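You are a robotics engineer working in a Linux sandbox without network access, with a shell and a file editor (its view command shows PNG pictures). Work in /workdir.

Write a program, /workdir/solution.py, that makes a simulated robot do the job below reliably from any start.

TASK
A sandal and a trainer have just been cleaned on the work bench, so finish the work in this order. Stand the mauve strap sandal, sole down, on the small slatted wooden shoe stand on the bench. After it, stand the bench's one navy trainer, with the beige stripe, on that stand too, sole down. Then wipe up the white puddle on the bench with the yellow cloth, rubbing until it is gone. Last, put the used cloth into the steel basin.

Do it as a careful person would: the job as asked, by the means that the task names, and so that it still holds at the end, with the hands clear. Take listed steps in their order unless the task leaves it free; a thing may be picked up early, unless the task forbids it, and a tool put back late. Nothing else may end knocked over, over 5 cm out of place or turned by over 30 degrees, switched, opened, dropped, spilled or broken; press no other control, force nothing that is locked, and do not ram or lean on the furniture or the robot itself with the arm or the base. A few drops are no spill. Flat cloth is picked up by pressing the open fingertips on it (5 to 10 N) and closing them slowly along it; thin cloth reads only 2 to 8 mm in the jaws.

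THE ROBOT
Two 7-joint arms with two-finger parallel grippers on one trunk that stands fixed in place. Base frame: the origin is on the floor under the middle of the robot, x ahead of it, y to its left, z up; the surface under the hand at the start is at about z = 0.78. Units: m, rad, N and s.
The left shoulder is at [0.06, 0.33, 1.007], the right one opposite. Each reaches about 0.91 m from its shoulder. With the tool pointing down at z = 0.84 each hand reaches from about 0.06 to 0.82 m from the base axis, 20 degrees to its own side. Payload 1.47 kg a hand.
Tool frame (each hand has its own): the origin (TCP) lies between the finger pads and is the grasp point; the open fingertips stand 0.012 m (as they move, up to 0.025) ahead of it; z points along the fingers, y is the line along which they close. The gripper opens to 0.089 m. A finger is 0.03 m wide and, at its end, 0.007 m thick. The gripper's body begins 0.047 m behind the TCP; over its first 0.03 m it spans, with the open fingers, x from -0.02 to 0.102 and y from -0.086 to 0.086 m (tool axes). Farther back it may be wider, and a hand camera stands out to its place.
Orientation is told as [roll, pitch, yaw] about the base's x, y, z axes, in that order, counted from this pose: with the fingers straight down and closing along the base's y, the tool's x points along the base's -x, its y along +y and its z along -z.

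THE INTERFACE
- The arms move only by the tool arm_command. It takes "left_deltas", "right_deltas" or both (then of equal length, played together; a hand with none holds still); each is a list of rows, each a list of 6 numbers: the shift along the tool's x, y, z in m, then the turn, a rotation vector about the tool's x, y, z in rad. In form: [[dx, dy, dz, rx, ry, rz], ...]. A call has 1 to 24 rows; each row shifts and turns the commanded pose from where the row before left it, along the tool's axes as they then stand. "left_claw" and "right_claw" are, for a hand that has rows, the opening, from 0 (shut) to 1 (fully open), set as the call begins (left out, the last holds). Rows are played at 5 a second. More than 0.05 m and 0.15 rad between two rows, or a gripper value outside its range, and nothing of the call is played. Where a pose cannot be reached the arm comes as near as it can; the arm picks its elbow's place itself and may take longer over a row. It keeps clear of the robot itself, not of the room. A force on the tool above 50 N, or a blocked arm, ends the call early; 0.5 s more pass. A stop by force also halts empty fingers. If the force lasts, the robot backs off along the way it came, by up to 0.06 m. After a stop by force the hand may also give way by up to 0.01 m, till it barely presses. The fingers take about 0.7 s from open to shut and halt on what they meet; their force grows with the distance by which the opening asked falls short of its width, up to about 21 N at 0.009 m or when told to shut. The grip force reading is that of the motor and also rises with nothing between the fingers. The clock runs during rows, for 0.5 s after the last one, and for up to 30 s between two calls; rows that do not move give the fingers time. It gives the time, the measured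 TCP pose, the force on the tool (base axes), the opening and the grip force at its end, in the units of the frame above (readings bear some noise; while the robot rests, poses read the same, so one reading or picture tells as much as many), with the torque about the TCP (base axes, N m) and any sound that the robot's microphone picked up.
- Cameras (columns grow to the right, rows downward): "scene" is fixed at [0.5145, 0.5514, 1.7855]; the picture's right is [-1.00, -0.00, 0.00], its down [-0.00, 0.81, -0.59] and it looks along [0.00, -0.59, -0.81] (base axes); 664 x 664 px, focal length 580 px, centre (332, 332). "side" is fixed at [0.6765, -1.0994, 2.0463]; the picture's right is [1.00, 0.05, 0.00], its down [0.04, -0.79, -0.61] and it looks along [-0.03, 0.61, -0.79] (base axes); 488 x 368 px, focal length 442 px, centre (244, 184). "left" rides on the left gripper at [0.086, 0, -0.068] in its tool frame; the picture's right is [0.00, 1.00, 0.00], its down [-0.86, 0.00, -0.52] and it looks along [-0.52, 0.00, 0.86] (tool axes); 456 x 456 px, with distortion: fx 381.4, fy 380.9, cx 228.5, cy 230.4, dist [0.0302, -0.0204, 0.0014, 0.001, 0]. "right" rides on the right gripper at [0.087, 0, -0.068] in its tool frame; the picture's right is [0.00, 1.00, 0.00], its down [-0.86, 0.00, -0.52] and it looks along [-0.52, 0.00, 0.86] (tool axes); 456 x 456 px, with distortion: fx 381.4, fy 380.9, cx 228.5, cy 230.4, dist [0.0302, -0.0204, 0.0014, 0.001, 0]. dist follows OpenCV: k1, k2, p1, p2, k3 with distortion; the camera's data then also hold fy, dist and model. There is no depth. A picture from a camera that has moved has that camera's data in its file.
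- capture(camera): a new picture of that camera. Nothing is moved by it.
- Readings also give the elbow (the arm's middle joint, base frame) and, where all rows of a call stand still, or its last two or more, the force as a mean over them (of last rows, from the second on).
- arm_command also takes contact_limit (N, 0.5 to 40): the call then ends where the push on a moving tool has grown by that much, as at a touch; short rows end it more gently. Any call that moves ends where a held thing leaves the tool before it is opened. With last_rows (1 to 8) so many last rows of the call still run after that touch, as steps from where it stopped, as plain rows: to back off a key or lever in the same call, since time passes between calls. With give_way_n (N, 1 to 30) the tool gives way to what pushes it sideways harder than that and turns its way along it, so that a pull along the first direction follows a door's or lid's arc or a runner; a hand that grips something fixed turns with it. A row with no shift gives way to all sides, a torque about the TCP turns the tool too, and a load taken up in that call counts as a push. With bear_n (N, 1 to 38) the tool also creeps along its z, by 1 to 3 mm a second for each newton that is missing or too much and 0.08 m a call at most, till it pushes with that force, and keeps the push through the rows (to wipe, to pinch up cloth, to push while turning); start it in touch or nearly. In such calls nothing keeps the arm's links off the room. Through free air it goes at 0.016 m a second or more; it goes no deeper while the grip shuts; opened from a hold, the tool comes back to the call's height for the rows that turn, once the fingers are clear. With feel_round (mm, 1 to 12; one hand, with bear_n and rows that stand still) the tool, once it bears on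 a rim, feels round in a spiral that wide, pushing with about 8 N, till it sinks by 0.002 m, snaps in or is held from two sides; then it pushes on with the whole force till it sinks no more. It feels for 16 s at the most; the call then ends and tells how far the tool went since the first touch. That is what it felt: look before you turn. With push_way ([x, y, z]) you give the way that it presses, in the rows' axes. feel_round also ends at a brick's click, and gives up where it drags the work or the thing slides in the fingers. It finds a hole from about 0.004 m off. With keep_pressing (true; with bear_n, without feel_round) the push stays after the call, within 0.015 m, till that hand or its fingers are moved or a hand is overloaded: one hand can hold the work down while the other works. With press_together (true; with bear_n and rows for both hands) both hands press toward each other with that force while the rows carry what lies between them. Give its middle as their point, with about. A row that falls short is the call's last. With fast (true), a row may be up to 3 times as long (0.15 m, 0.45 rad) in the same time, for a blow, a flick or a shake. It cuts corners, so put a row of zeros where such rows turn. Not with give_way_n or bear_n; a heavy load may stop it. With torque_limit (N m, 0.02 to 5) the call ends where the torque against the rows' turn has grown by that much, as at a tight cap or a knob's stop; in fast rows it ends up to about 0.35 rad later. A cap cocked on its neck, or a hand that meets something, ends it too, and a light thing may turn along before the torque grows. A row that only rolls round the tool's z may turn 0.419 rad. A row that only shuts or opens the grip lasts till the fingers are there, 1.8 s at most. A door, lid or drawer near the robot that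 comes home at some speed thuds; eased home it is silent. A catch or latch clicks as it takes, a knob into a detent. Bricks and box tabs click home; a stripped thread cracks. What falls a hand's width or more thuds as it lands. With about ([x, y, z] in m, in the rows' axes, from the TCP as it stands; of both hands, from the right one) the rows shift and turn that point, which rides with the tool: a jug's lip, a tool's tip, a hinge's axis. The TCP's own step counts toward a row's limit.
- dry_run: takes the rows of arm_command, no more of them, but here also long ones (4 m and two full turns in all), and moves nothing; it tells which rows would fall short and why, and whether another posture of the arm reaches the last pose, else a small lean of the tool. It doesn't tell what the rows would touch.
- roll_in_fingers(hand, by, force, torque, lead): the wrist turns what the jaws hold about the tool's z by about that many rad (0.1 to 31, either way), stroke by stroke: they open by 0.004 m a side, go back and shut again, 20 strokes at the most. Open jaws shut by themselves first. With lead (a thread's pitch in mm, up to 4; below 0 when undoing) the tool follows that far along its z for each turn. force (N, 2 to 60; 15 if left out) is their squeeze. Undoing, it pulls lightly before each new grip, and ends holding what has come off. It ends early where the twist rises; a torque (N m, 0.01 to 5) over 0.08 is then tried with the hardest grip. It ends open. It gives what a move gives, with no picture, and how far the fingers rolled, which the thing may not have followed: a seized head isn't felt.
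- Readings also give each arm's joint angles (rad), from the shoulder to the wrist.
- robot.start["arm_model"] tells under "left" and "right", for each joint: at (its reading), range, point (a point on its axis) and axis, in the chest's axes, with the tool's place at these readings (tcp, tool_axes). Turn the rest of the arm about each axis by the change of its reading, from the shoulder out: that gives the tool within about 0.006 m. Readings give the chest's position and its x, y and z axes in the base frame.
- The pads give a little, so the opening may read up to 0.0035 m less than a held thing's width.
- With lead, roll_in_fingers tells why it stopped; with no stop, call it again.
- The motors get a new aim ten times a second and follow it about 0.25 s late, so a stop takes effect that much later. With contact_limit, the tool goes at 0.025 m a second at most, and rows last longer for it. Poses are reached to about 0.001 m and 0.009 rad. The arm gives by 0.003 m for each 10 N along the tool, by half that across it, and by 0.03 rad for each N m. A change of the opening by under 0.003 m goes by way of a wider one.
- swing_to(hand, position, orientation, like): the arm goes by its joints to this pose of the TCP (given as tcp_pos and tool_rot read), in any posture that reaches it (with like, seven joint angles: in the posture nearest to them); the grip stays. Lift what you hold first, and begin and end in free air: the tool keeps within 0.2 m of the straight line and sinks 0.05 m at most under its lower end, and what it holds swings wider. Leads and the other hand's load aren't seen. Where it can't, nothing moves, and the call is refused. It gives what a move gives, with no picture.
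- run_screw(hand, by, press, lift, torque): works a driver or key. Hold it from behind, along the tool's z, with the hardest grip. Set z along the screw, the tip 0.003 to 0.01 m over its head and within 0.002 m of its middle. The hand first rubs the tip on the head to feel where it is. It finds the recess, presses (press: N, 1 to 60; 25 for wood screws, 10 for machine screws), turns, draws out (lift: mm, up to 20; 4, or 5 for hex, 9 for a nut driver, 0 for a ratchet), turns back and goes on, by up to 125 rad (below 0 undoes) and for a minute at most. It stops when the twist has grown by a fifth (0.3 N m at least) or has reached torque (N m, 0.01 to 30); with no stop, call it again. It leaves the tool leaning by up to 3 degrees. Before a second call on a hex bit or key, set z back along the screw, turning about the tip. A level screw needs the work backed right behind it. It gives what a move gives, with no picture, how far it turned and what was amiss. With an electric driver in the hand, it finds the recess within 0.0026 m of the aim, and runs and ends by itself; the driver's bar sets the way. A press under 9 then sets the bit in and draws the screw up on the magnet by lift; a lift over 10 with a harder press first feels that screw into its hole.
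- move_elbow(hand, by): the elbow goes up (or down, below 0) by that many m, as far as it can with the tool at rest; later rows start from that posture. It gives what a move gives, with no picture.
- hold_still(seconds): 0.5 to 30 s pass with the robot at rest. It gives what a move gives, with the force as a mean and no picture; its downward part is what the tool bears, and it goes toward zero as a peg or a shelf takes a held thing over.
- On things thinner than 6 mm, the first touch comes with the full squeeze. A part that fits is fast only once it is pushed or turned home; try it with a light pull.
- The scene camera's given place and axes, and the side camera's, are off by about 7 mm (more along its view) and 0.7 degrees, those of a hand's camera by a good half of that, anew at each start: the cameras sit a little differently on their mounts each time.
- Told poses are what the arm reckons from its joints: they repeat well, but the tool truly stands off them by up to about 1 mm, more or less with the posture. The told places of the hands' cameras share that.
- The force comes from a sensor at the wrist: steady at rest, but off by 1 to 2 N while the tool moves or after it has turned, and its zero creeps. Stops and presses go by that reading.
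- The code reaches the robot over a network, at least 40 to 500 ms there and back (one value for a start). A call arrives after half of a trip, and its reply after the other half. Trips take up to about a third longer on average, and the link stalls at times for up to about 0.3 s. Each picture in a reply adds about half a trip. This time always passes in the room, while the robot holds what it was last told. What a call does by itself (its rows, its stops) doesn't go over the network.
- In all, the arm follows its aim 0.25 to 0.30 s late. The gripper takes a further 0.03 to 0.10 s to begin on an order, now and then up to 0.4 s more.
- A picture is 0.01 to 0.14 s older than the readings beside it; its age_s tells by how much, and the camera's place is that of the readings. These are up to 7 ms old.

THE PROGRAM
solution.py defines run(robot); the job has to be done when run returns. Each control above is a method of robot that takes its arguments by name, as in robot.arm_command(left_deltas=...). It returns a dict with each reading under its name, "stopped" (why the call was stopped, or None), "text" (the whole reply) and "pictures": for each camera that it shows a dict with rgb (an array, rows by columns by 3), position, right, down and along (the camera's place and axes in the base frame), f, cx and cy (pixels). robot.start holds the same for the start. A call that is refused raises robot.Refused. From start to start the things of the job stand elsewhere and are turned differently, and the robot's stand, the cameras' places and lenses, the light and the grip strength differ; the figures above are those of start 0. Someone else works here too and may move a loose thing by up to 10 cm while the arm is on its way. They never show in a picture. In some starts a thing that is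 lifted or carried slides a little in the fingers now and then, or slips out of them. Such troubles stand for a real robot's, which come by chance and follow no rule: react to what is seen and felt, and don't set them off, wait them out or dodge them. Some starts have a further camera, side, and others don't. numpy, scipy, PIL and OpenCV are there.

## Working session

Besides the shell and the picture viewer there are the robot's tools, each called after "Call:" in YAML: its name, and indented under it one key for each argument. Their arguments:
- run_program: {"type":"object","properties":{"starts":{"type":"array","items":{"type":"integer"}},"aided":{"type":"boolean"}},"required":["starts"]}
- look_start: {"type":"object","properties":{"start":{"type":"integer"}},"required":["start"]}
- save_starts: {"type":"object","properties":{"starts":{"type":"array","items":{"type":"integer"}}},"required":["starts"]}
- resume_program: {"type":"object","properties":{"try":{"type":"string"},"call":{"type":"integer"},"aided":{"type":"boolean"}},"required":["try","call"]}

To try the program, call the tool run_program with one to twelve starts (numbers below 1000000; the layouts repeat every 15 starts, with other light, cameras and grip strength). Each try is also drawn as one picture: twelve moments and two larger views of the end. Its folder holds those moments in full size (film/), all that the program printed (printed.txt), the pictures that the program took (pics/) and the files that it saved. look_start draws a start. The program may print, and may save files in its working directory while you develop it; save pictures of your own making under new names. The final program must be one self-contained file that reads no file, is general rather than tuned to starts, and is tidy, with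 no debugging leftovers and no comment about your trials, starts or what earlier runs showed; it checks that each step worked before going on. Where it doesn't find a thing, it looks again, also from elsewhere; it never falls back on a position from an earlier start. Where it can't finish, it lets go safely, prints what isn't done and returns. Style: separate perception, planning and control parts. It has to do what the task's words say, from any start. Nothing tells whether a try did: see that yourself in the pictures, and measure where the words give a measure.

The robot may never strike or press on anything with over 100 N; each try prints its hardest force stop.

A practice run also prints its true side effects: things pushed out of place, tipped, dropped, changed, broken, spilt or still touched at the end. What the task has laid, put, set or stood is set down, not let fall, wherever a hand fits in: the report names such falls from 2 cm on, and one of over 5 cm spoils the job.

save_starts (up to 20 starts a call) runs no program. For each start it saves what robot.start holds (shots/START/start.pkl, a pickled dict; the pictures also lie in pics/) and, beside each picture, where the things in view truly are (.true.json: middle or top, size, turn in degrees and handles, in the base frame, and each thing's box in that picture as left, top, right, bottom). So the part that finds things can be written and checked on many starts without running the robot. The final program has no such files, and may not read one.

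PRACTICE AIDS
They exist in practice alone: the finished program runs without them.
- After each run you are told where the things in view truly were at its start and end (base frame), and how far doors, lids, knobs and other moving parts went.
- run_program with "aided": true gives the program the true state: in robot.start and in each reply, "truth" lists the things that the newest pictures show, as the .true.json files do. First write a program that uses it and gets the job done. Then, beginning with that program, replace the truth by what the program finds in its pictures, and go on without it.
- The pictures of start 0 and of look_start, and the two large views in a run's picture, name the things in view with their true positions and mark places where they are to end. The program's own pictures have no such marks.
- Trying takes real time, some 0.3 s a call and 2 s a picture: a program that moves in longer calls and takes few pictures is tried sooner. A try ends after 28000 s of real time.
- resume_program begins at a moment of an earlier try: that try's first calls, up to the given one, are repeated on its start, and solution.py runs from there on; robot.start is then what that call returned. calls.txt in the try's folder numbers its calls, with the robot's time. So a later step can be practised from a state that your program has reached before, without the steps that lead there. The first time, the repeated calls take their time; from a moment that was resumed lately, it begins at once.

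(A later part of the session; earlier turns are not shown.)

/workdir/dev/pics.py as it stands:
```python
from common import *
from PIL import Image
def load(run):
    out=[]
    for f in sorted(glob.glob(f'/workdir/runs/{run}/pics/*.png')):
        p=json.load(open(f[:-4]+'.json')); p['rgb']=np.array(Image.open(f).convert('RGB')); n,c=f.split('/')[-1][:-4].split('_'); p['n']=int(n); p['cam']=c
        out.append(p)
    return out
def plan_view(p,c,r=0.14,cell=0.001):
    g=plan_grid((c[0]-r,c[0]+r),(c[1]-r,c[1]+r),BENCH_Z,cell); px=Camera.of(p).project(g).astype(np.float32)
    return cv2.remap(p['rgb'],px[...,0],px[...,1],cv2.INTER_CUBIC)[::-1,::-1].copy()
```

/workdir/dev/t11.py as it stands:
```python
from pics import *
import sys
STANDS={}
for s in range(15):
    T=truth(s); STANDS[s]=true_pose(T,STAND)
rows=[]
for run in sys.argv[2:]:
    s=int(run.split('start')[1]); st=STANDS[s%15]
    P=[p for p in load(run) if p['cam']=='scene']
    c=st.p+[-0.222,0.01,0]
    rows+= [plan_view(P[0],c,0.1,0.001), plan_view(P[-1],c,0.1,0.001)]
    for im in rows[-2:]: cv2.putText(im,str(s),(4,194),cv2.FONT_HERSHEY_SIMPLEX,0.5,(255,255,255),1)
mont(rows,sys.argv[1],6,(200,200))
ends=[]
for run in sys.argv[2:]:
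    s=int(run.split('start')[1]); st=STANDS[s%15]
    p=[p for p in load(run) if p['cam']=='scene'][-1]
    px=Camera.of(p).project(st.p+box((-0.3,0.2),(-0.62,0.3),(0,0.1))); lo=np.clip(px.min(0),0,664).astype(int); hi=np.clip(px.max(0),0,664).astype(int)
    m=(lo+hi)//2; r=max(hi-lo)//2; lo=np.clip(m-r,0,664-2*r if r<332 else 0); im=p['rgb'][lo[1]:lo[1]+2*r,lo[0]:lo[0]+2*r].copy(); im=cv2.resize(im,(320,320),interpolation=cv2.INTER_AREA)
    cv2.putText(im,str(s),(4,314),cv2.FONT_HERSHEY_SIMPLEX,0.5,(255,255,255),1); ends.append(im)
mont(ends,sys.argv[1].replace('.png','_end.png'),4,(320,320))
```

View /workdir/view/wipe020.png

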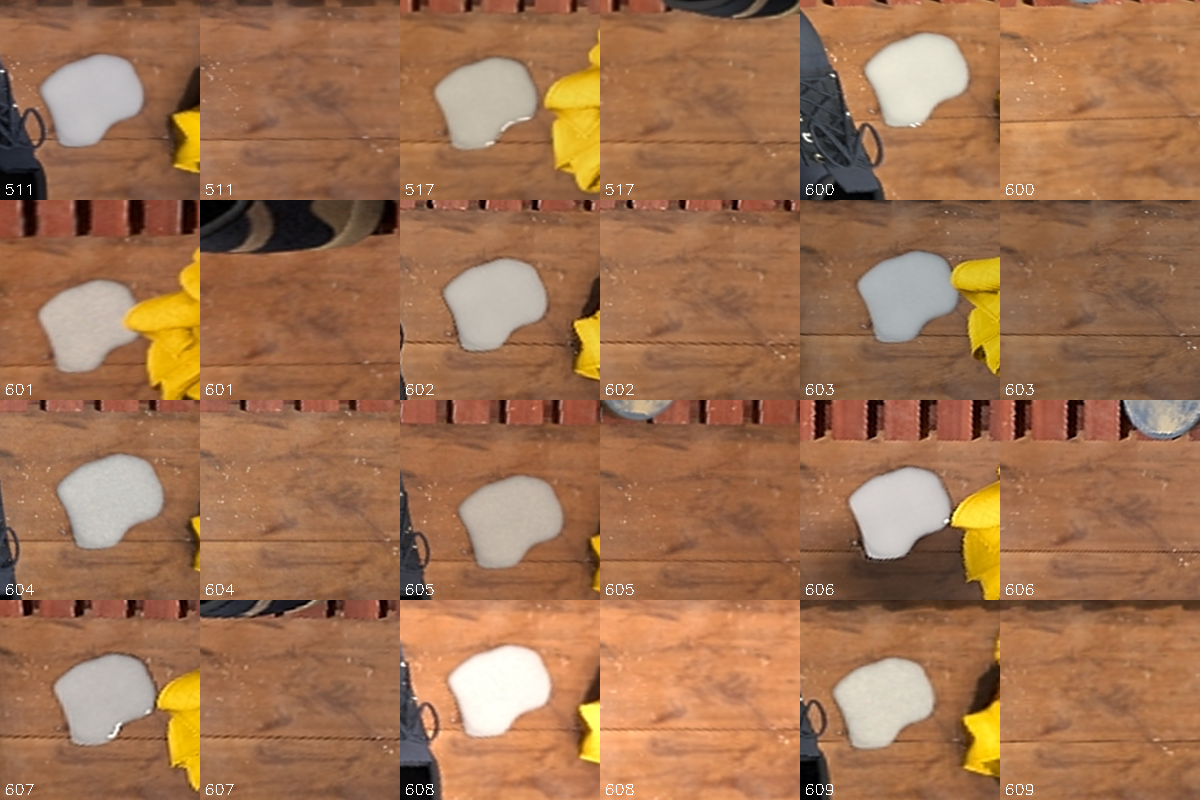

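View /workdir/view/wipe020_end.png

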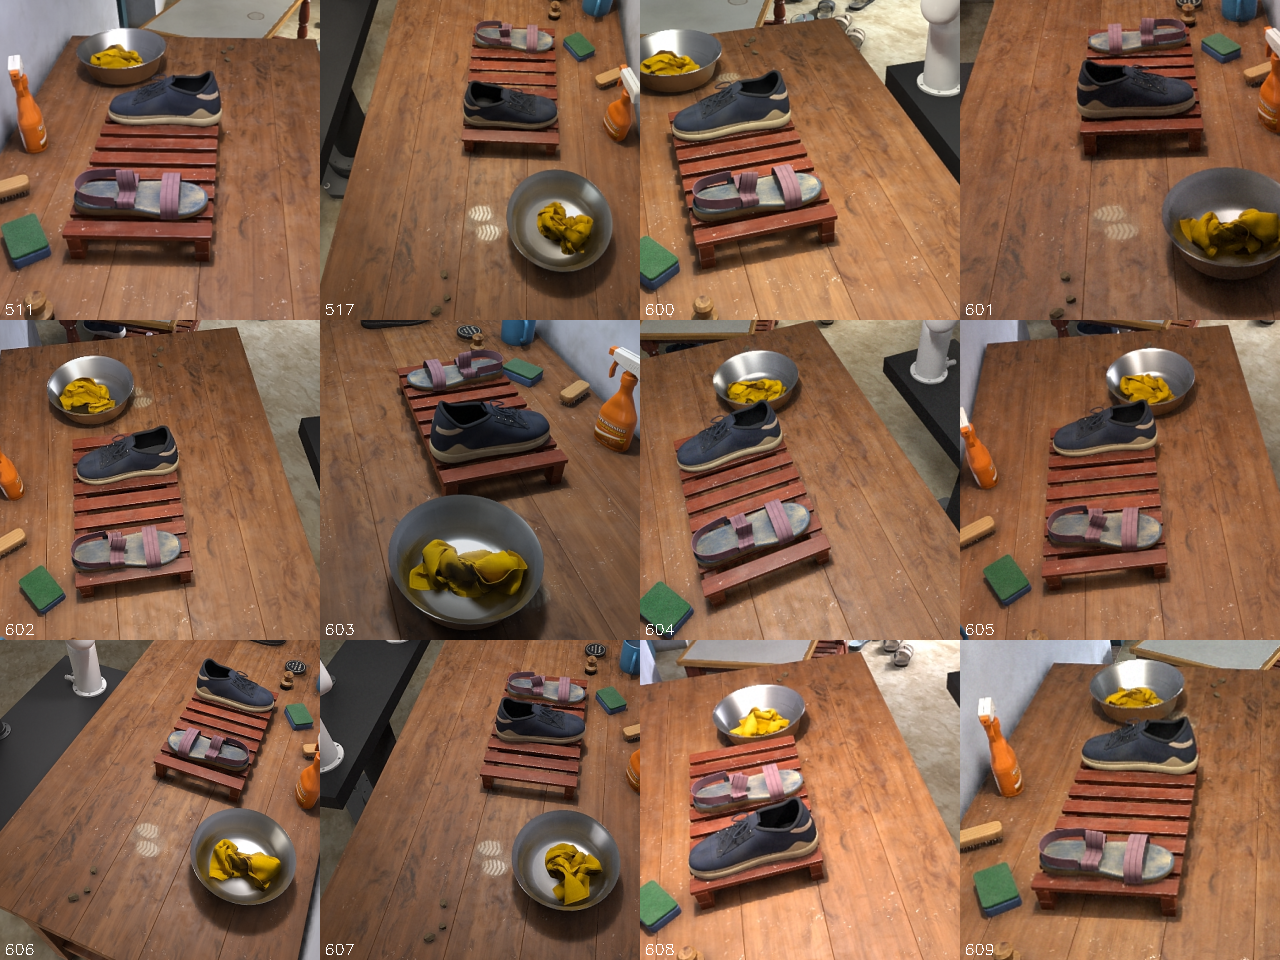

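Call:
run_program:
  starts: [610,611,612,613,614,723,838,942,2054,3161,4273,5384]

```text
start 610: the program ran to its end; ended at 285 s after 105 calls; force stops 0; side effects: none; picture: runs/021_start610/film.png
truly, at the start (base frame, m): mauve sandal middle [0.52, 0.435, 0.798], turned -76.0 degrees; slatted shoe stand top [0.657, -0.025, 0.846], turned -90.0 degrees; navy trainer middle [0.4, 0.16, 0.836], turned -90.0 degrees; yellow cloth middle [0.425, -0.175, 0.796], its own corners [[0.345, -0.16, 0.781], [0.419, -0.229, 0.78], [0.522, -0.212, 0.815], [0.399, -0.127, 0.802]], 21% lying open; steel basin middle [0.753, -0.496, 0.819], turned 124.0 degrees; sandal heel strap middle [0.439, 0.418, 0.818], its own corners [[0.471, 0.464, 0.807], [0.489, 0.39, 0.807], [0.489, 0.39, 0.829], [0.471, 0.464, 0.829]], 24% lying open; sandal instep strap middle [0.498, 0.437, 0.843], its own corners [[0.475, 0.465, 0.804], [0.493, 0.39, 0.804], [0.522, 0.398, 0.804], [0.504, 0.472, 0.804]], 51% lying open; slatted shoe stand middle [0.657, -0.025, 0.813], turned -90.0 degrees; sandal toe strap middle [0.574, 0.448, 0.814], its own corners [[0.547, 0.49, 0.786], [0.569, 0.398, 0.786], [0.6, 0.405, 0.786], [0.578, 0.498, 0.786]], 71% lying open
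truly, at the end (base frame, m): mauve sandal middle [0.653, 0.102, 0.864], turned -90.0 degrees; slatted shoe stand top [0.657, -0.025, 0.846], turned -90.0 degrees; navy trainer middle [0.654, -0.153, 0.902], turned -90.0 degrees; yellow cloth middle [0.76, -0.5, 0.805], its own corners [[0.778, -0.561, 0.785], [0.788, -0.536, 0.785], [0.714, -0.487, 0.785], [0.768, -0.542, 0.813]], 13% lying open; steel basin middle [0.753, -0.496, 0.819], turned 124.0 degrees; crumb of dried mud middle [0.506, -0.647, 0.787], turned 30.0 degrees
truly, parts that move: small spray bottle trigger turns from 0 (shut) to 20 (open) degrees: -0 at the start, -0 to -0 on the way, -0 at the end; light switch rocker turns from -7 (shut) to 7 (open) degrees: 7 at the start, 7 to 7 on the way, 7 at the end

start 611: the program ran to its end; ended at 263 s after 102 calls; force stops 0; side effects: none; picture: runs/021_start611/film.png
truly, at the start (base frame, m): mauve sandal middle [0.598, 0.314, 0.798], turned -55.0 degrees; slatted shoe stand top [0.707, -0.075, 0.846], turned -90.0 degrees; navy trainer middle [0.45, 0.11, 0.836], turned -90.0 degrees; yellow cloth middle [0.475, -0.225, 0.796], its own corners [[0.395, -0.21, 0.781], [0.469, -0.279, 0.78], [0.572, -0.262, 0.815], [0.449, -0.177, 0.802]], 21% lying open; steel basin middle [0.615, -0.438, 0.819], turned 91.0 degrees; sandal heel strap middle [0.529, 0.268, 0.819], its own corners [[0.542, 0.323, 0.807], [0.586, 0.26, 0.807], [0.586, 0.26, 0.829], [0.542, 0.323, 0.829]], 25% lying open; sandal instep strap middle [0.576, 0.307, 0.843], its own corners [[0.545, 0.325, 0.804], [0.59, 0.263, 0.804], [0.614, 0.28, 0.804], [0.57, 0.343, 0.804]], 52% lying open
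truly, at the end (base frame, m): mauve sandal middle [0.703, 0.054, 0.864], turned -92.0 degrees; slatted shoe stand top [0.707, -0.075, 0.846], turned -90.0 degrees; navy trainer middle [0.705, -0.204, 0.902], turned -91.0 degrees; yellow cloth middle [0.619, -0.429, 0.802], its own corners [[0.697, -0.449, 0.789], [0.593, -0.433, 0.79], [0.528, -0.469, 0.795], [0.669, -0.476, 0.807]], 14% lying open; steel basin middle [0.615, -0.438, 0.819], turned 91.0 degrees

start 612: the program ran to its end; ended at 225 s after 99 calls; force stops 0; side effects: none; picture: runs/021_start612/film.png
truly, at the start (base frame, m): mauve sandal middle [0.644, 0.631, 0.798], turned 180.0 degrees; slatted shoe stand top [0.607, 0.225, 0.846], turned -90.0 degrees; navy trainer middle [0.35, 0.41, 0.836], turned -90.0 degrees; yellow cloth middle [0.375, 0.075, 0.796], its own corners [[0.295, 0.09, 0.781], [0.369, 0.021, 0.78], [0.472, 0.038, 0.815], [0.349, 0.123, 0.802]], 21% lying open; steel basin middle [0.693, -0.255, 0.819], turned 54.0 degrees; slatted shoe stand middle [0.607, 0.225, 0.813], turned -90.0 degrees; crumb of dried mud middle [0.465, -0.32, 0.786], turned -50.0 degrees; crumb of dried mud middle [0.478, -0.369, 0.785], turned -10.0 degrees; crumb of dried mud middle [0.456, -0.397, 0.787], turned 30.0 degrees
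truly, at the end (base frame, m): mauve sandal middle [0.604, 0.354, 0.864], turned 86.0 degrees; slatted shoe stand top [0.607, 0.225, 0.846], turned -90.0 degrees; navy trainer middle [0.607, 0.101, 0.902], turned -91.0 degrees; yellow cloth middle [0.699, -0.251, 0.804], its own corners [[0.759, -0.323, 0.796], [0.707, -0.258, 0.785], [0.63, -0.256, 0.785], [0.725, -0.285, 0.811]], 13% lying open; steel basin middle [0.693, -0.255, 0.819], turned 54.0 degrees
truly, parts that move: small spray bottle trigger turns from 0 (shut) to 20 (open) degrees: -0 at the start, -0 to -0 on the way, -0 at the end; light switch rocker turns from -7 (shut) to 7 (open) degrees: 7 at the start, 7 to 7 on the way, 7 at the end

start 613: the program ran to its end; ended at 257 s after 101 calls; force stops 0; side effects: none; picture: runs/021_start613/film.png
truly, at the start (base frame, m): mauve sandal middle [0.453, 0.509, 0.798], turned 153.0 degrees; slatted shoe stand top [0.607, 0.125, 0.846], turned -90.0 degrees; navy trainer middle [0.35, 0.31, 0.836], turned -90.0 degrees; yellow cloth middle [0.375, -0.025, 0.796], its own corners [[0.295, -0.01, 0.781], [0.369, -0.079, 0.78], [0.472, -0.062, 0.815], [0.349, 0.023, 0.802]], 21% lying open; steel basin middle [0.748, -0.303, 0.819], turned 93.0 degrees; sandal toe strap middle [0.428, 0.46, 0.814], its own corners [[0.478, 0.452, 0.786], [0.393, 0.496, 0.786], [0.378, 0.467, 0.786], [0.463, 0.424, 0.786]], 73% lying open; slatted shoe stand middle [0.607, 0.125, 0.813], turned -90.0 degrees; sandal instep strap middle [0.469, 0.525, 0.843], its own corners [[0.505, 0.523, 0.804], [0.437, 0.558, 0.804], [0.423, 0.531, 0.804], [0.491, 0.497, 0.804]], 52% lying open
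truly, at the end (base frame, m): mauve sandal middle [0.606, 0.26, 0.864], turned 89.0 degrees; slatted shoe stand top [0.607, 0.125, 0.846], turned -90.0 degrees; navy trainer middle [0.607, 0.002, 0.902], turned -90.0 degrees; yellow cloth middle [0.755, -0.303, 0.806], its own corners [[0.843, -0.325, 0.805], [0.759, -0.314, 0.784], [0.668, -0.312, 0.784], [0.79, -0.351, 0.807]], 11% lying open; steel basin middle [0.748, -0.303, 0.819], turned 93.0 degrees
truly, parts that move: small spray bottle trigger turns from 0 (shut) to 20 (open) degrees: -0 at the start, -0 to -0 on the way, -0 at the end; light switch rocker turns from -7 (shut) to 7 (open) degrees: 7 at the start, 7 to 7 on the way, 7 at the end

start 614: the program ran to its end; ended at 295 s after 102 calls; force stops 0; side effects: none; picture: runs/021_start614/film.png
truly, at the start (base frame, m): mauve sandal middle [0.629, 0.378, 0.798], turned -74.0 degrees; slatted shoe stand top [0.707, -0.075, 0.846], turned -90.0 degrees; navy trainer middle [0.45, 0.11, 0.836], turned -90.0 degrees; yellow cloth middle [0.475, -0.225, 0.796], its own corners [[0.395, -0.21, 0.781], [0.469, -0.279, 0.78], [0.572, -0.262, 0.815], [0.449, -0.177, 0.802]], 21% lying open; steel basin middle [0.783, -0.598, 0.819], turned 139.0 degrees; sandal heel strap middle [0.548, 0.357, 0.819], its own corners [[0.579, 0.405, 0.807], [0.6, 0.331, 0.807], [0.6, 0.331, 0.829], [0.579, 0.405, 0.829]], 24% lying open
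truly, at the end (base frame, m): mauve sandal middle [0.705, 0.059, 0.864], turned -89.0 degrees; slatted shoe stand top [0.707, -0.075, 0.846], turned -90.0 degrees; navy trainer middle [0.708, -0.201, 0.902], turned -90.0 degrees; yellow cloth middle [0.793, -0.594, 0.806], its own corners [[0.868, -0.61, 0.79], [0.787, -0.609, 0.787], [0.705, -0.618, 0.785], [0.837, -0.642, 0.816]], 12% lying open; steel basin middle [0.783, -0.598, 0.819], turned 139.0 degrees
truly, parts that move: small spray bottle trigger turns from 0 (shut) to 20 (open) degrees: -0 at the start, -0 to -0 on the way, -0 at the end; right bench drawer slides from 0 (shut) to 320 (open) mm: 0 at the start, 0 to 0 on the way, 0 at the end; light switch rocker turns from -7 (shut) to 7 (open) degrees: 7 at the start, 7 to 7 on the way, 7 at the end

start 723: the program ran to its end; ended at 260 s after 105 calls; force stops 0; side effects: none; picture: runs/021_start723/film.png
truly, at the start (base frame, m): mauve sandal middle [0.561, 0.224, 0.798], turned 91.0 degrees; slatted shoe stand top [0.657, -0.125, 0.846], turned -90.0 degrees; navy trainer middle [0.4, 0.06, 0.836], turned -90.0 degrees; yellow cloth middle [0.425, -0.275, 0.796], its own corners [[0.345, -0.26, 0.781], [0.419, -0.329, 0.78], [0.522, -0.312, 0.815], [0.399, -0.227, 0.802]], 21% lying open; steel basin middle [0.514, -0.505, 0.819], turned -1.0 degrees; sandal toe strap middle [0.506, 0.223, 0.814], its own corners [[0.523, 0.176, 0.786], [0.521, 0.271, 0.786], [0.489, 0.27, 0.786], [0.491, 0.175, 0.786]], 70% lying open; sandal instep strap middle [0.583, 0.217, 0.843], its own corners [[0.598, 0.185, 0.804], [0.597, 0.261, 0.804], [0.567, 0.261, 0.804], [0.568, 0.184, 0.804]], 53% lying open; slatted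 shoe stand middle [0.657, -0.125, 0.813], turned -90.0 degrees; sandal heel strap middle [0.644, 0.223, 0.818], its own corners [[0.602, 0.185, 0.807], [0.601, 0.262, 0.807], [0.601, 0.262, 0.829], [0.602, 0.185, 0.829]], 23% lying open
truly, at the end (base frame, m): mauve sandal middle [0.66, 0.004, 0.864], turned 90.0 degrees; slatted shoe stand top [0.657, -0.125, 0.846], turned -90.0 degrees; navy trainer middle [0.659, -0.256, 0.902], turned -90.0 degrees; yellow cloth middle [0.516, -0.507, 0.803], its own corners [[0.599, -0.544, 0.795], [0.504, -0.528, 0.784], [0.438, -0.488, 0.785], [0.549, -0.554, 0.786]], 14% lying open; steel basin middle [0.514, -0.505, 0.819], turned -1.0 degrees; crumb of dried mud middle [0.506, -0.747, 0.787], turned 30.0 degrees
truly, parts that move: small spray bottle trigger turns from 0 (shut) to 20 (open) degrees: -0 at the start, -0 to -0 on the way, -0 at the end

start 838: the program ran to its end; ended at 232 s after 98 calls; force stops 0; side effects: none; picture: runs/021_start838/film.png
truly, at the start (base frame, m): mauve sandal middle [0.453, 0.509, 0.798], turned 153.0 degrees; slatted shoe stand top [0.607, 0.125, 0.846], turned -90.0 degrees; navy trainer middle [0.35, 0.31, 0.836], turned -90.0 degrees; yellow cloth middle [0.375, -0.025, 0.796], its own corners [[0.295, -0.01, 0.781], [0.369, -0.079, 0.78], [0.472, -0.062, 0.815], [0.349, 0.023, 0.802]], 21% lying open; steel basin middle [0.748, -0.303, 0.819], turned 93.0 degrees; sandal toe strap middle [0.428, 0.46, 0.814], its own corners [[0.478, 0.452, 0.786], [0.393, 0.496, 0.786], [0.378, 0.467, 0.786], [0.463, 0.424, 0.786]], 73% lying open; slatted shoe stand middle [0.607, 0.125, 0.813], turned -90.0 degrees; sandal instep strap middle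 [0.469, 0.525, 0.843], its own corners [[0.505, 0.523, 0.804], [0.437, 0.558, 0.804], [0.423, 0.531, 0.804], [0.491, 0.497, 0.804]], 52% lying open; sandal heel strap middle [0.493, 0.582, 0.818], its own corners [[0.507, 0.527, 0.807], [0.439, 0.562, 0.807], [0.439, 0.562, 0.829], [0.507, 0.527, 0.829]], 26% lying open
truly, at the end (base frame, m): mauve sandal middle [0.604, 0.259, 0.864], turned 87.0 degrees; slatted shoe stand top [0.607, 0.125, 0.846], turned -90.0 degrees; navy trainer middle [0.606, 0.001, 0.902], turned -90.0 degrees; yellow cloth middle [0.753, -0.299, 0.807], its own corners [[0.84, -0.274, 0.803], [0.738, -0.321, 0.785], [0.706, -0.293, 0.785], [0.8, -0.335, 0.799]], 11% lying open; steel basin middle [0.748, -0.303, 0.819], turned 93.0 degrees
truly, parts that move: small spray bottle trigger turns from 0 (shut) to 20 (open) degrees: -0 at the start, -0 to -0 on the way, -0 at the end; light switch rocker turns from -7 (shut) to 7 (open) degrees: 7 at the start, 7 to 7 on the way, 7 at the end

start 942: the program ran to its end; ended at 238 s after 97 calls; force stops 0; side effects: none; picture: runs/021_start942/film.png
truly, at the start (base frame, m): mauve sandal middle [0.644, 0.631, 0.798], turned 180.0 degrees; slatted shoe stand top [0.607, 0.225, 0.846], turned -90.0 degrees; navy trainer middle [0.35, 0.41, 0.836], turned -90.0 degrees; yellow cloth middle [0.375, 0.075, 0.796], its own corners [[0.295, 0.09, 0.781], [0.369, 0.021, 0.78], [0.472, 0.038, 0.815], [0.349, 0.123, 0.802]], 21% lying open; steel basin middle [0.693, -0.255, 0.819], turned 54.0 degrees; crumb of dried mud middle [0.465, -0.32, 0.786], turned -50.0 degrees; slatted shoe stand middle [0.607, 0.225, 0.813], turned -90.0 degrees; crumb of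 dried mud middle [0.456, -0.397, 0.787], turned 30.0 degrees
truly, at the end (base frame, m): mauve sandal middle [0.604, 0.359, 0.864], turned 97.0 degrees; slatted shoe stand top [0.607, 0.225, 0.846], turned -90.0 degrees; navy trainer middle [0.601, 0.101, 0.902], turned -90.0 degrees; yellow cloth middle [0.698, -0.254, 0.804], its own corners [[0.778, -0.265, 0.8], [0.694, -0.259, 0.785], [0.645, -0.284, 0.785], [0.732, -0.284, 0.794]], 12% lying open; steel basin middle [0.693, -0.255, 0.819], turned 54.0 degrees
truly, parts that move: small spray bottle trigger turns from 0 (shut) to 20 (open) degrees: -0 at the start, -0 to -0 on the way, -0 at the end; light switch rocker turns from -7 (shut) to 7 (open) degrees: 7 at the start, 7 to 7 on the way, 7 at the end

start 2054: the program ran to its end; ended at 254 s after 104 calls; force stops 0; side effects: none; picture: runs/021_start2054/film.png
truly, at the start (base frame, m): mauve sandal middle [0.629, 0.378, 0.798], turned -74.0 degrees; slatted shoe stand top [0.707, -0.075, 0.846], turned -90.0 degrees; navy trainer middle [0.45, 0.11, 0.836], turned -90.0 degrees; yellow cloth middle [0.475, -0.225, 0.796], its own corners [[0.395, -0.21, 0.781], [0.469, -0.279, 0.78], [0.572, -0.262, 0.815], [0.449, -0.177, 0.802]], 21% lying open; steel basin middle [0.783, -0.598, 0.819], turned 139.0 degrees; sandal heel strap middle [0.548, 0.357, 0.819], its own corners [[0.579, 0.405, 0.807], [0.6, 0.331, 0.807], [0.6, 0.331, 0.829], [0.579, 0.405, 0.829]], 24% lying open; slatted shoe stand middle [0.707, -0.075, 0.813], turned -90.0 degrees; sandal instep strap middle [0.606, 0.379, 0.843], its own corners [[0.583, 0.406, 0.804], [0.604, 0.332, 0.804], [0.633, 0.341, 0.804], [0.612, 0.414, 0.804]],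 52% lying open
truly, at the end (base frame, m): mauve sandal middle [0.704, 0.08, 0.864], turned -87.0 degrees; slatted shoe stand top [0.707, -0.075, 0.846], turned -90.0 degrees; navy trainer middle [0.7, -0.2, 0.902], turned -89.0 degrees; yellow cloth middle [0.791, -0.598, 0.807], its own corners [[0.793, -0.659, 0.785], [0.83, -0.592, 0.798], [0.77, -0.561, 0.79], [0.796, -0.641, 0.799]], 12% lying open; steel basin middle [0.783, -0.598, 0.819], turned 139.0 degrees
truly, parts that move: small spray bottle trigger turns from 0 (shut) to 20 (open) degrees: -0 at the start, -0 to -0 on the way, -0 at the end; light switch rocker turns from -7 (shut) to 7 (open) degrees: 7 at the start, 7 to 7 on the way, 7 at the end

start 3161: the program ran to its end; ended at 296 s after 133 calls; force stops 0; side effects: none; picture: runs/021_start3161/film.png
truly, at the start (base frame, m): mauve sandal middle [0.598, 0.314, 0.798], turned -55.0 degrees; slatted shoe stand top [0.707, -0.075, 0.846], turned -90.0 degrees; navy trainer middle [0.45, 0.11, 0.836], turned -90.0 degrees; yellow cloth middle [0.475, -0.225, 0.796], its own corners [[0.395, -0.21, 0.781], [0.469, -0.279, 0.78], [0.572, -0.262, 0.815], [0.449, -0.177, 0.802]], 21% lying open; steel basin middle [0.615, -0.438, 0.819], turned 91.0 degrees; sandal heel strap middle [0.529, 0.268, 0.819], its own corners [[0.542, 0.323, 0.807], [0.586, 0.261, 0.807], [0.586, 0.261, 0.829], [0.542, 0.323, 0.829]], 25% lying open; sandal instep strap middle [0.576, 0.307, 0.843], its own corners [[0.545, 0.325, 0.804], [0.59, 0.263, 0.804], [0.614, 0.28, 0.804], [0.57, 0.343, 0.804]], 52% lying open; slatted shoe stand middle [0.707, -0.075, 0.813], turned -90.0 degrees
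truly, at the end (base frame, m): mauve sandal middle [0.703, 0.053, 0.864], turned -91.0 degrees; slatted shoe stand top [0.707, -0.075, 0.846], turned -90.0 degrees; navy trainer middle [0.708, -0.199, 0.902], turned -91.0 degrees; yellow cloth middle [0.622, -0.429, 0.805], its own corners [[0.701, -0.444, 0.791], [0.61, -0.443, 0.784], [0.565, -0.391, 0.785], [0.669, -0.479, 0.809]], 13% lying open; steel basin middle [0.615, -0.438, 0.819], turned 91.0 degrees
truly, parts that move: small spray bottle trigger turns from 0 (shut) to 20 (open) degrees: -0 at the start, -0 to -0 on the way, -0 at the end

start 4273: the program ran to its end; ended at 266 s after 98 calls; force stops 0; side effects: none; picture: runs/021_start4273/film.png
truly, at the start (base frame, m): mauve sandal middle [0.453, 0.509, 0.798], turned 153.0 degrees; slatted shoe stand top [0.607, 0.125, 0.846], turned -90.0 degrees; navy trainer middle [0.35, 0.31, 0.836], turned -90.0 degrees; yellow cloth middle [0.375, -0.025, 0.796], its own corners [[0.295, -0.01, 0.781], [0.369, -0.079, 0.78], [0.472, -0.062, 0.815], [0.349, 0.023, 0.802]], 21% lying open; steel basin middle [0.748, -0.303, 0.819], turned 93.0 degrees; slatted shoe stand middle [0.607, 0.125, 0.813], turned -90.0 degrees; sandal toe strap middle [0.428, 0.46, 0.814], its own corners [[0.478, 0.452, 0.786], [0.393, 0.496, 0.786], [0.378, 0.467, 0.786], [0.463, 0.424, 0.786]], 73% lying open; crumb of dried mud middle [0.465, -0.42, 0.786], turned -50.0 degrees
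truly, at the end (base frame, m): mauve sandal middle [0.607, 0.256, 0.864], turned 89.0 degrees; slatted shoe stand top [0.607, 0.125, 0.846], turned -90.0 degrees; navy trainer middle [0.599, -0.006, 0.902], turned -90.0 degrees; yellow cloth middle [0.752, -0.299, 0.806], its own corners [[0.774, -0.362, 0.788], [0.806, -0.291, 0.787], [0.677, -0.319, 0.784], [0.77, -0.333, 0.801]], 14% lying open; steel basin middle [0.748, -0.303, 0.819], turned 93.0 degrees
truly, parts that move: small spray bottle trigger turns from 0 (shut) to 20 (open) degrees: -0 at the start, -0 to -0 on the way, -0 at the end; light switch rocker turns from -7 (shut) to 7 (open) degrees: 7 at the start, 7 to 7 on the way, 7 at the end

start 5384: the program ran to its end; ended at 256 s after 102 calls; force stops 0; side effects: none; picture: runs/021_start5384/film.png
truly, at the start (base frame, m): mauve sandal middle [0.629, 0.378, 0.798], turned -74.0 degrees; slatted shoe stand top [0.707, -0.075, 0.846], turned -90.0 degrees; navy trainer middle [0.45, 0.11, 0.836], turned -90.0 degrees; yellow cloth middle [0.475, -0.225, 0.796], its own corners [[0.395, -0.21, 0.781], [0.469, -0.279, 0.78], [0.572, -0.262, 0.815], [0.449, -0.177, 0.802]], 21% lying open; steel basin middle [0.783, -0.598, 0.819], turned 139.0 degrees
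truly, at the end (base frame, m): mauve sandal middle [0.704, 0.069, 0.864], turned -90.0 degrees; slatted shoe stand top [0.707, -0.075, 0.846], turned -90.0 degrees; navy trainer middle [0.707, -0.205, 0.902], turned -90.0 degrees; yellow cloth middle [0.794, -0.6, 0.807], its own corners [[0.86, -0.603, 0.786], [0.792, -0.64, 0.785], [0.762, -0.567, 0.786], [0.819, -0.664, 0.816]], 11% lying open; steel basin middle [0.783, -0.598, 0.819], turned 139.0 degrees
truly, parts that move: small spray bottle trigger turns from 0 (shut) to 20 (open) degrees: -0 at the start, -0 to -0 on the way, -0 at the end; light switch rocker turns from -7 (shut) to 7 (open) degrees: 7 at the start, 7 to 7 on the way, 7 at the end
```

```bash
cd /workdir; for d in runs/021_*; do echo "$d: $(cat $d/printed.txt | head -5)"; done; python3 dev/t11.py view/wipe021.png $(cd runs; ls -d 021_*); for d in runs/020_* runs/021_*; do echo "$d: $(ls $d/pics | grep png | sed 's/.png//; s/^[0-9]*_//; s/scene/S/; s/left/l/; s/right/r/; s/side/D/' | tr -d '\n')"; done; ls runs/021_start3161 runs/021_start3161/film; ls runs/021_start3161/pics | grep png | tr '\n' ' '; cat runs/021_start3161/calls.txt | tr '\n' ';'
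```

```text
runs/021_start2054: 
runs/021_start3161: 
runs/021_start4273: 
runs/021_start5384: 
runs/021_start610: 
runs/021_start611: 
runs/021_start612: 
runs/021_start613: 
runs/021_start614: 
runs/021_start723: 
runs/021_start838: 
runs/021_start942: 
runs/020_start511: lrSDSSlSllSlSllSlSSSSrrSrrSSSSrSS
runs/020_start517: lrSDSSrSllSlSrrSrSSSSrrSrrSSSSrSS
runs/020_start600: lrSDSSrSllSlSrrSrSSSSrrSrrSSSSrSS
runs/020_start601: lrSDSSlSllSlSllSlSSSSrrSrrSSSSrSS
runs/020_start602: lrSDSSrSllSlSrrSrSSSSrrSrrSSSSrSS
runs/020_start603: lrSDSSrSllSlSrrSrSSSSrrSrrSSSSrSS
runs/020_start604: lrSDSSrSllSlSrrSrSSSSrrSrrSSSSrSS
runs/020_start605: lrSDSSrSllSlSrrSrSSSSrrSrrSSSSrSS
runs/020_start606: lrSDSSlSllSlSllSlSSSSrrSrrSSSSrSS
runs/020_start607: lrSDSSrSllSlSrrSrSSSSrrSrrSSSSrSSr
runs/020_start608: lrSDSSlSllSlSllSlSSSSrrSrrSSSSrSS
runs/020_start609: lrSDSSlSllSlSllSlSSSSrrSrrSSSSrSS
runs/021_start2054: lrSDSSrSSllSlSrrSrSSSSrrSrrSSSSrSS
runs/021_start3161: lrSDSSrSllSlSrrSrrSrrSrrSrSSSSDrrSrrSSSSrSS
runs/021_start4273: lrSDSSlSllSlSllSlSSSSrrSrrSSSSrSS
runs/021_start5384: lrSDSSrSllSlSrrSrSSSSrrSrrSSSSrSS
runs/021_start610: lrSDSSrSllSlSrrSrSSSSrrSrrSSSSrSS
runs/021_start611: lrSDSSrSllSlSrrSrSSSSrrSrrSSSSrSS
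runs/021_start612: lrSDSSlSllSlSllSlSSSSrrSrrSSSSrSS
runs/021_start613: lrSDSSlSllSlSllSlSSSSrrSrrSSSSrSS
runs/021_start614: lrSDSSrSllSlSrrSrSSSSrrSrrSSSSrSS
runs/021_start723: lrSDSSrSSllSlSrrSrSSSSrrSrrSSSSrSS
runs/021_start838: lrSDSSlSllSlSllSlSSSSrrSrrSSSSrSS
runs/021_start942: lrSDSSlSllSlSllSlSSSSrrSrrSSSSrSS
runs/021_start3161:
calls.txt
film
film.png
pics
printed.txt
solution.py

runs/021_start3161/film:
00_0s.png
01_25s.png
02_49s.png
03_75s.png
04_92s.png
05_120s.png
06_153s.png
07_163s.png
08_207s.png
09_270s.png
10_290s.png
11_296s.png
000_left.png 000_right.png 000_scene.png 000_side.png 007_scene.png 008_scene.png 011_right.png 012_scene.png 016_left.png 020_left.png 029_scene.png 035_left.png 037_scene.png 041_right.png 045_right.png 054_scene.png 056_right.png 060_right.png 069_scene.png 071_right.png 075_right.png 076_scene.png 078_right.png 082_right.png 089_scene.png 094_right.png 097_scene.png 098_scene.png 099_scene.png 100_scene.png 101_side.png 103_right.png 106_right.png 107_scene.png 109_right.png 113_right.png 128_scene.png 140_scene.png 152_scene.png 154_scene.png 161_right.png 163_scene.png 164_scene.png 1 5.6 s arm_command;2 8.4 s arm_command;3 13.8 s arm_command;4 16.6 s arm_command;5 16.6 s capture;6 16.8 s capture;7 22.1 s arm_command;8 22.1 s capture;9 24.8 s capture;10 30.3 s arm_command;11 34.0 s arm_command;12 34.1 s capture;13 37.5 s arm_command;14 39.1 s arm_command;15 39.1 s capture;16 40.5 s arm_command;17 43.6 s arm_command;18 49.2 s arm_command;19 50.8 s arm_command;20 54.7 s arm_command;21 54.7 s capture;22 59.9 s arm_command;23 61.3 s arm_command;24 62.9 s arm_command;25 64.9 s arm_command;26 65.0 s capture;27 65.2 s capture;28 70.1 s arm_command;29 75.1 s arm_command;30 75.2 s capture;31 78.6 s arm_command;32 80.2 s arm_command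;33 80.2 s capture;34 81.6 s arm_command;35 84.6 s arm_command;36 86.3 s arm_command;37 88.1 s arm_command;38 90.0 s arm_command;39 91.7 s arm_command;40 91.7 s capture;41 95.2 s arm_command;42 95.2 s capture;43 98.7 s arm_command;44 100.3 s arm_command;45 100.4 s capture;46 101.6 s arm_command;47 104.6 s arm_command;48 106.2 s arm_command;49 107.8 s arm_command;50 109.7 s arm_command;51 111.1 s arm_command;52 111.2 s capture;53 114.8 s arm_command;54 114.9 s capture;55 118.3 s arm_command;56 119.9 s arm_command;57 120.0 s capture;58 120.2 s capture;59 124.2 s arm_command;60 124.3 s capture;61 127.8 s arm_command;62 129.4 s arm_command;63 129.4 s capture;64 130.7 s arm_command;65 133.7 s arm_command;66 135.3 s arm_command;67 136.9 s arm_command;68 141.7 s arm_command;69 141.7 s capture;70 144.1 s arm_command;71 145.1 s arm_command;72 146.9 s arm_command;73 148.9 s arm_command;74 148.9 s capture;75 153.0 s arm_command;76 153.1 s capture;77 153.3 s capture;78 153.7 s capture;79 154.0 s capture;80 154.3 s capture;81 157.9 s arm_command;82 158.0 s capture;83 162.8 s arm_command;84 162.8 s capture;85 163.1 s capture;86 165.2 s arm_command;87 165.2 s capture;88 170.5 s arm_command;89 172.2 s arm_command;90 172.4 s capture;91 173.3 s arm_command;92 178.5 s arm_command;93 182.3 s arm_command;94 184.5 s arm_command;95 188.5 s arm_command;96 190.9 s arm_command;97 196.3 s arm_command;98 197.9 s arm_command;99 199.8 s arm_command;100 205.3 s arm_command;101 206.9 s arm_command;102 206.9 s capture;103 213.5 s arm_command;104 216.3 s arm_command;105 218.6 s arm_command;106 224.0 s arm_command;107 229.4 s arm_command;108 230.2 s arm_command;109 232.2 s arm_command;110 237.6 s arm_command;111 239.4 s arm_command;112 239.5 s capture;113 245.7 s arm_command;114 248.3 s arm_command;115 250.7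 s arm_command;116 256.1 s arm_command;117 261.5 s arm_command;118 263.1 s arm_command;119 265.1 s arm_command;120 270.5 s arm_command;121 272.1 s arm_command;122 272.1 s capture;123 274.7 s arm_command;124 274.8 s capture;125 284.9 s arm_command;126 286.1 s arm_command;127 288.8 s arm_command;128 290.0 s arm_command;129 291.8 s arm_command;130 291.9 s capture;131 295.5 s arm_command;132 295.6 s capture;133 295.7 s capture;
```

View /workdir/runs/021_start3161/film.png

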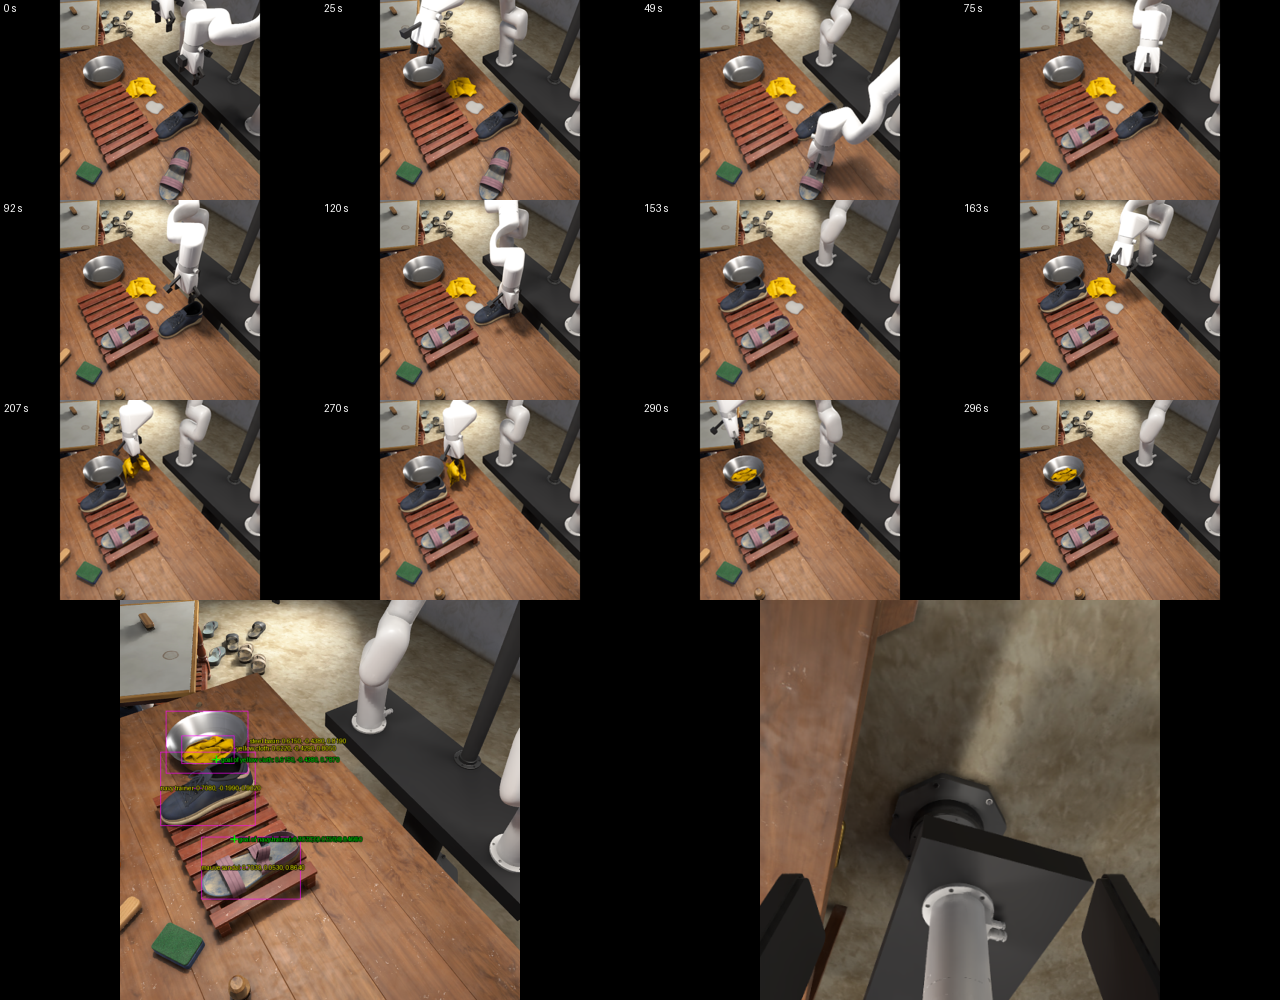

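```bash
cd /workdir; cat > dev/t18.py <<'EOF'
import sys,cv2,numpy as np
run=sys.argv[1]; out=sys.argv[2]; names=sys.argv[3:]
ims=[]
for n in names:
    im=cv2.resize(cv2.imread(f'runs/{run}/pics/{n}.png'),(320,320),interpolation=cv2.INTER_AREA)
    cv2.putText(im,n,(4,314),cv2.FONT_HERSHEY_SIMPLEX,0.5,(255,255,255),1); ims.append(im)
while len(ims)%4: ims.append(np.zeros_like(ims[0]))
cv2.imwrite(out,np.vstack([np.hstack(ims[i:i+4]) for i in range(0,len(ims),4)]))
EOF
python3 dev/t18.py 021_start3161 view/a3161.png 037_scene 041_right 045_right 054_scene 056_right 060_right 069_scene 071_right 075_right 076_scene 078_right 082_right 089_scene 094_right 100_scene 101_side
```

```text
(no output)
```

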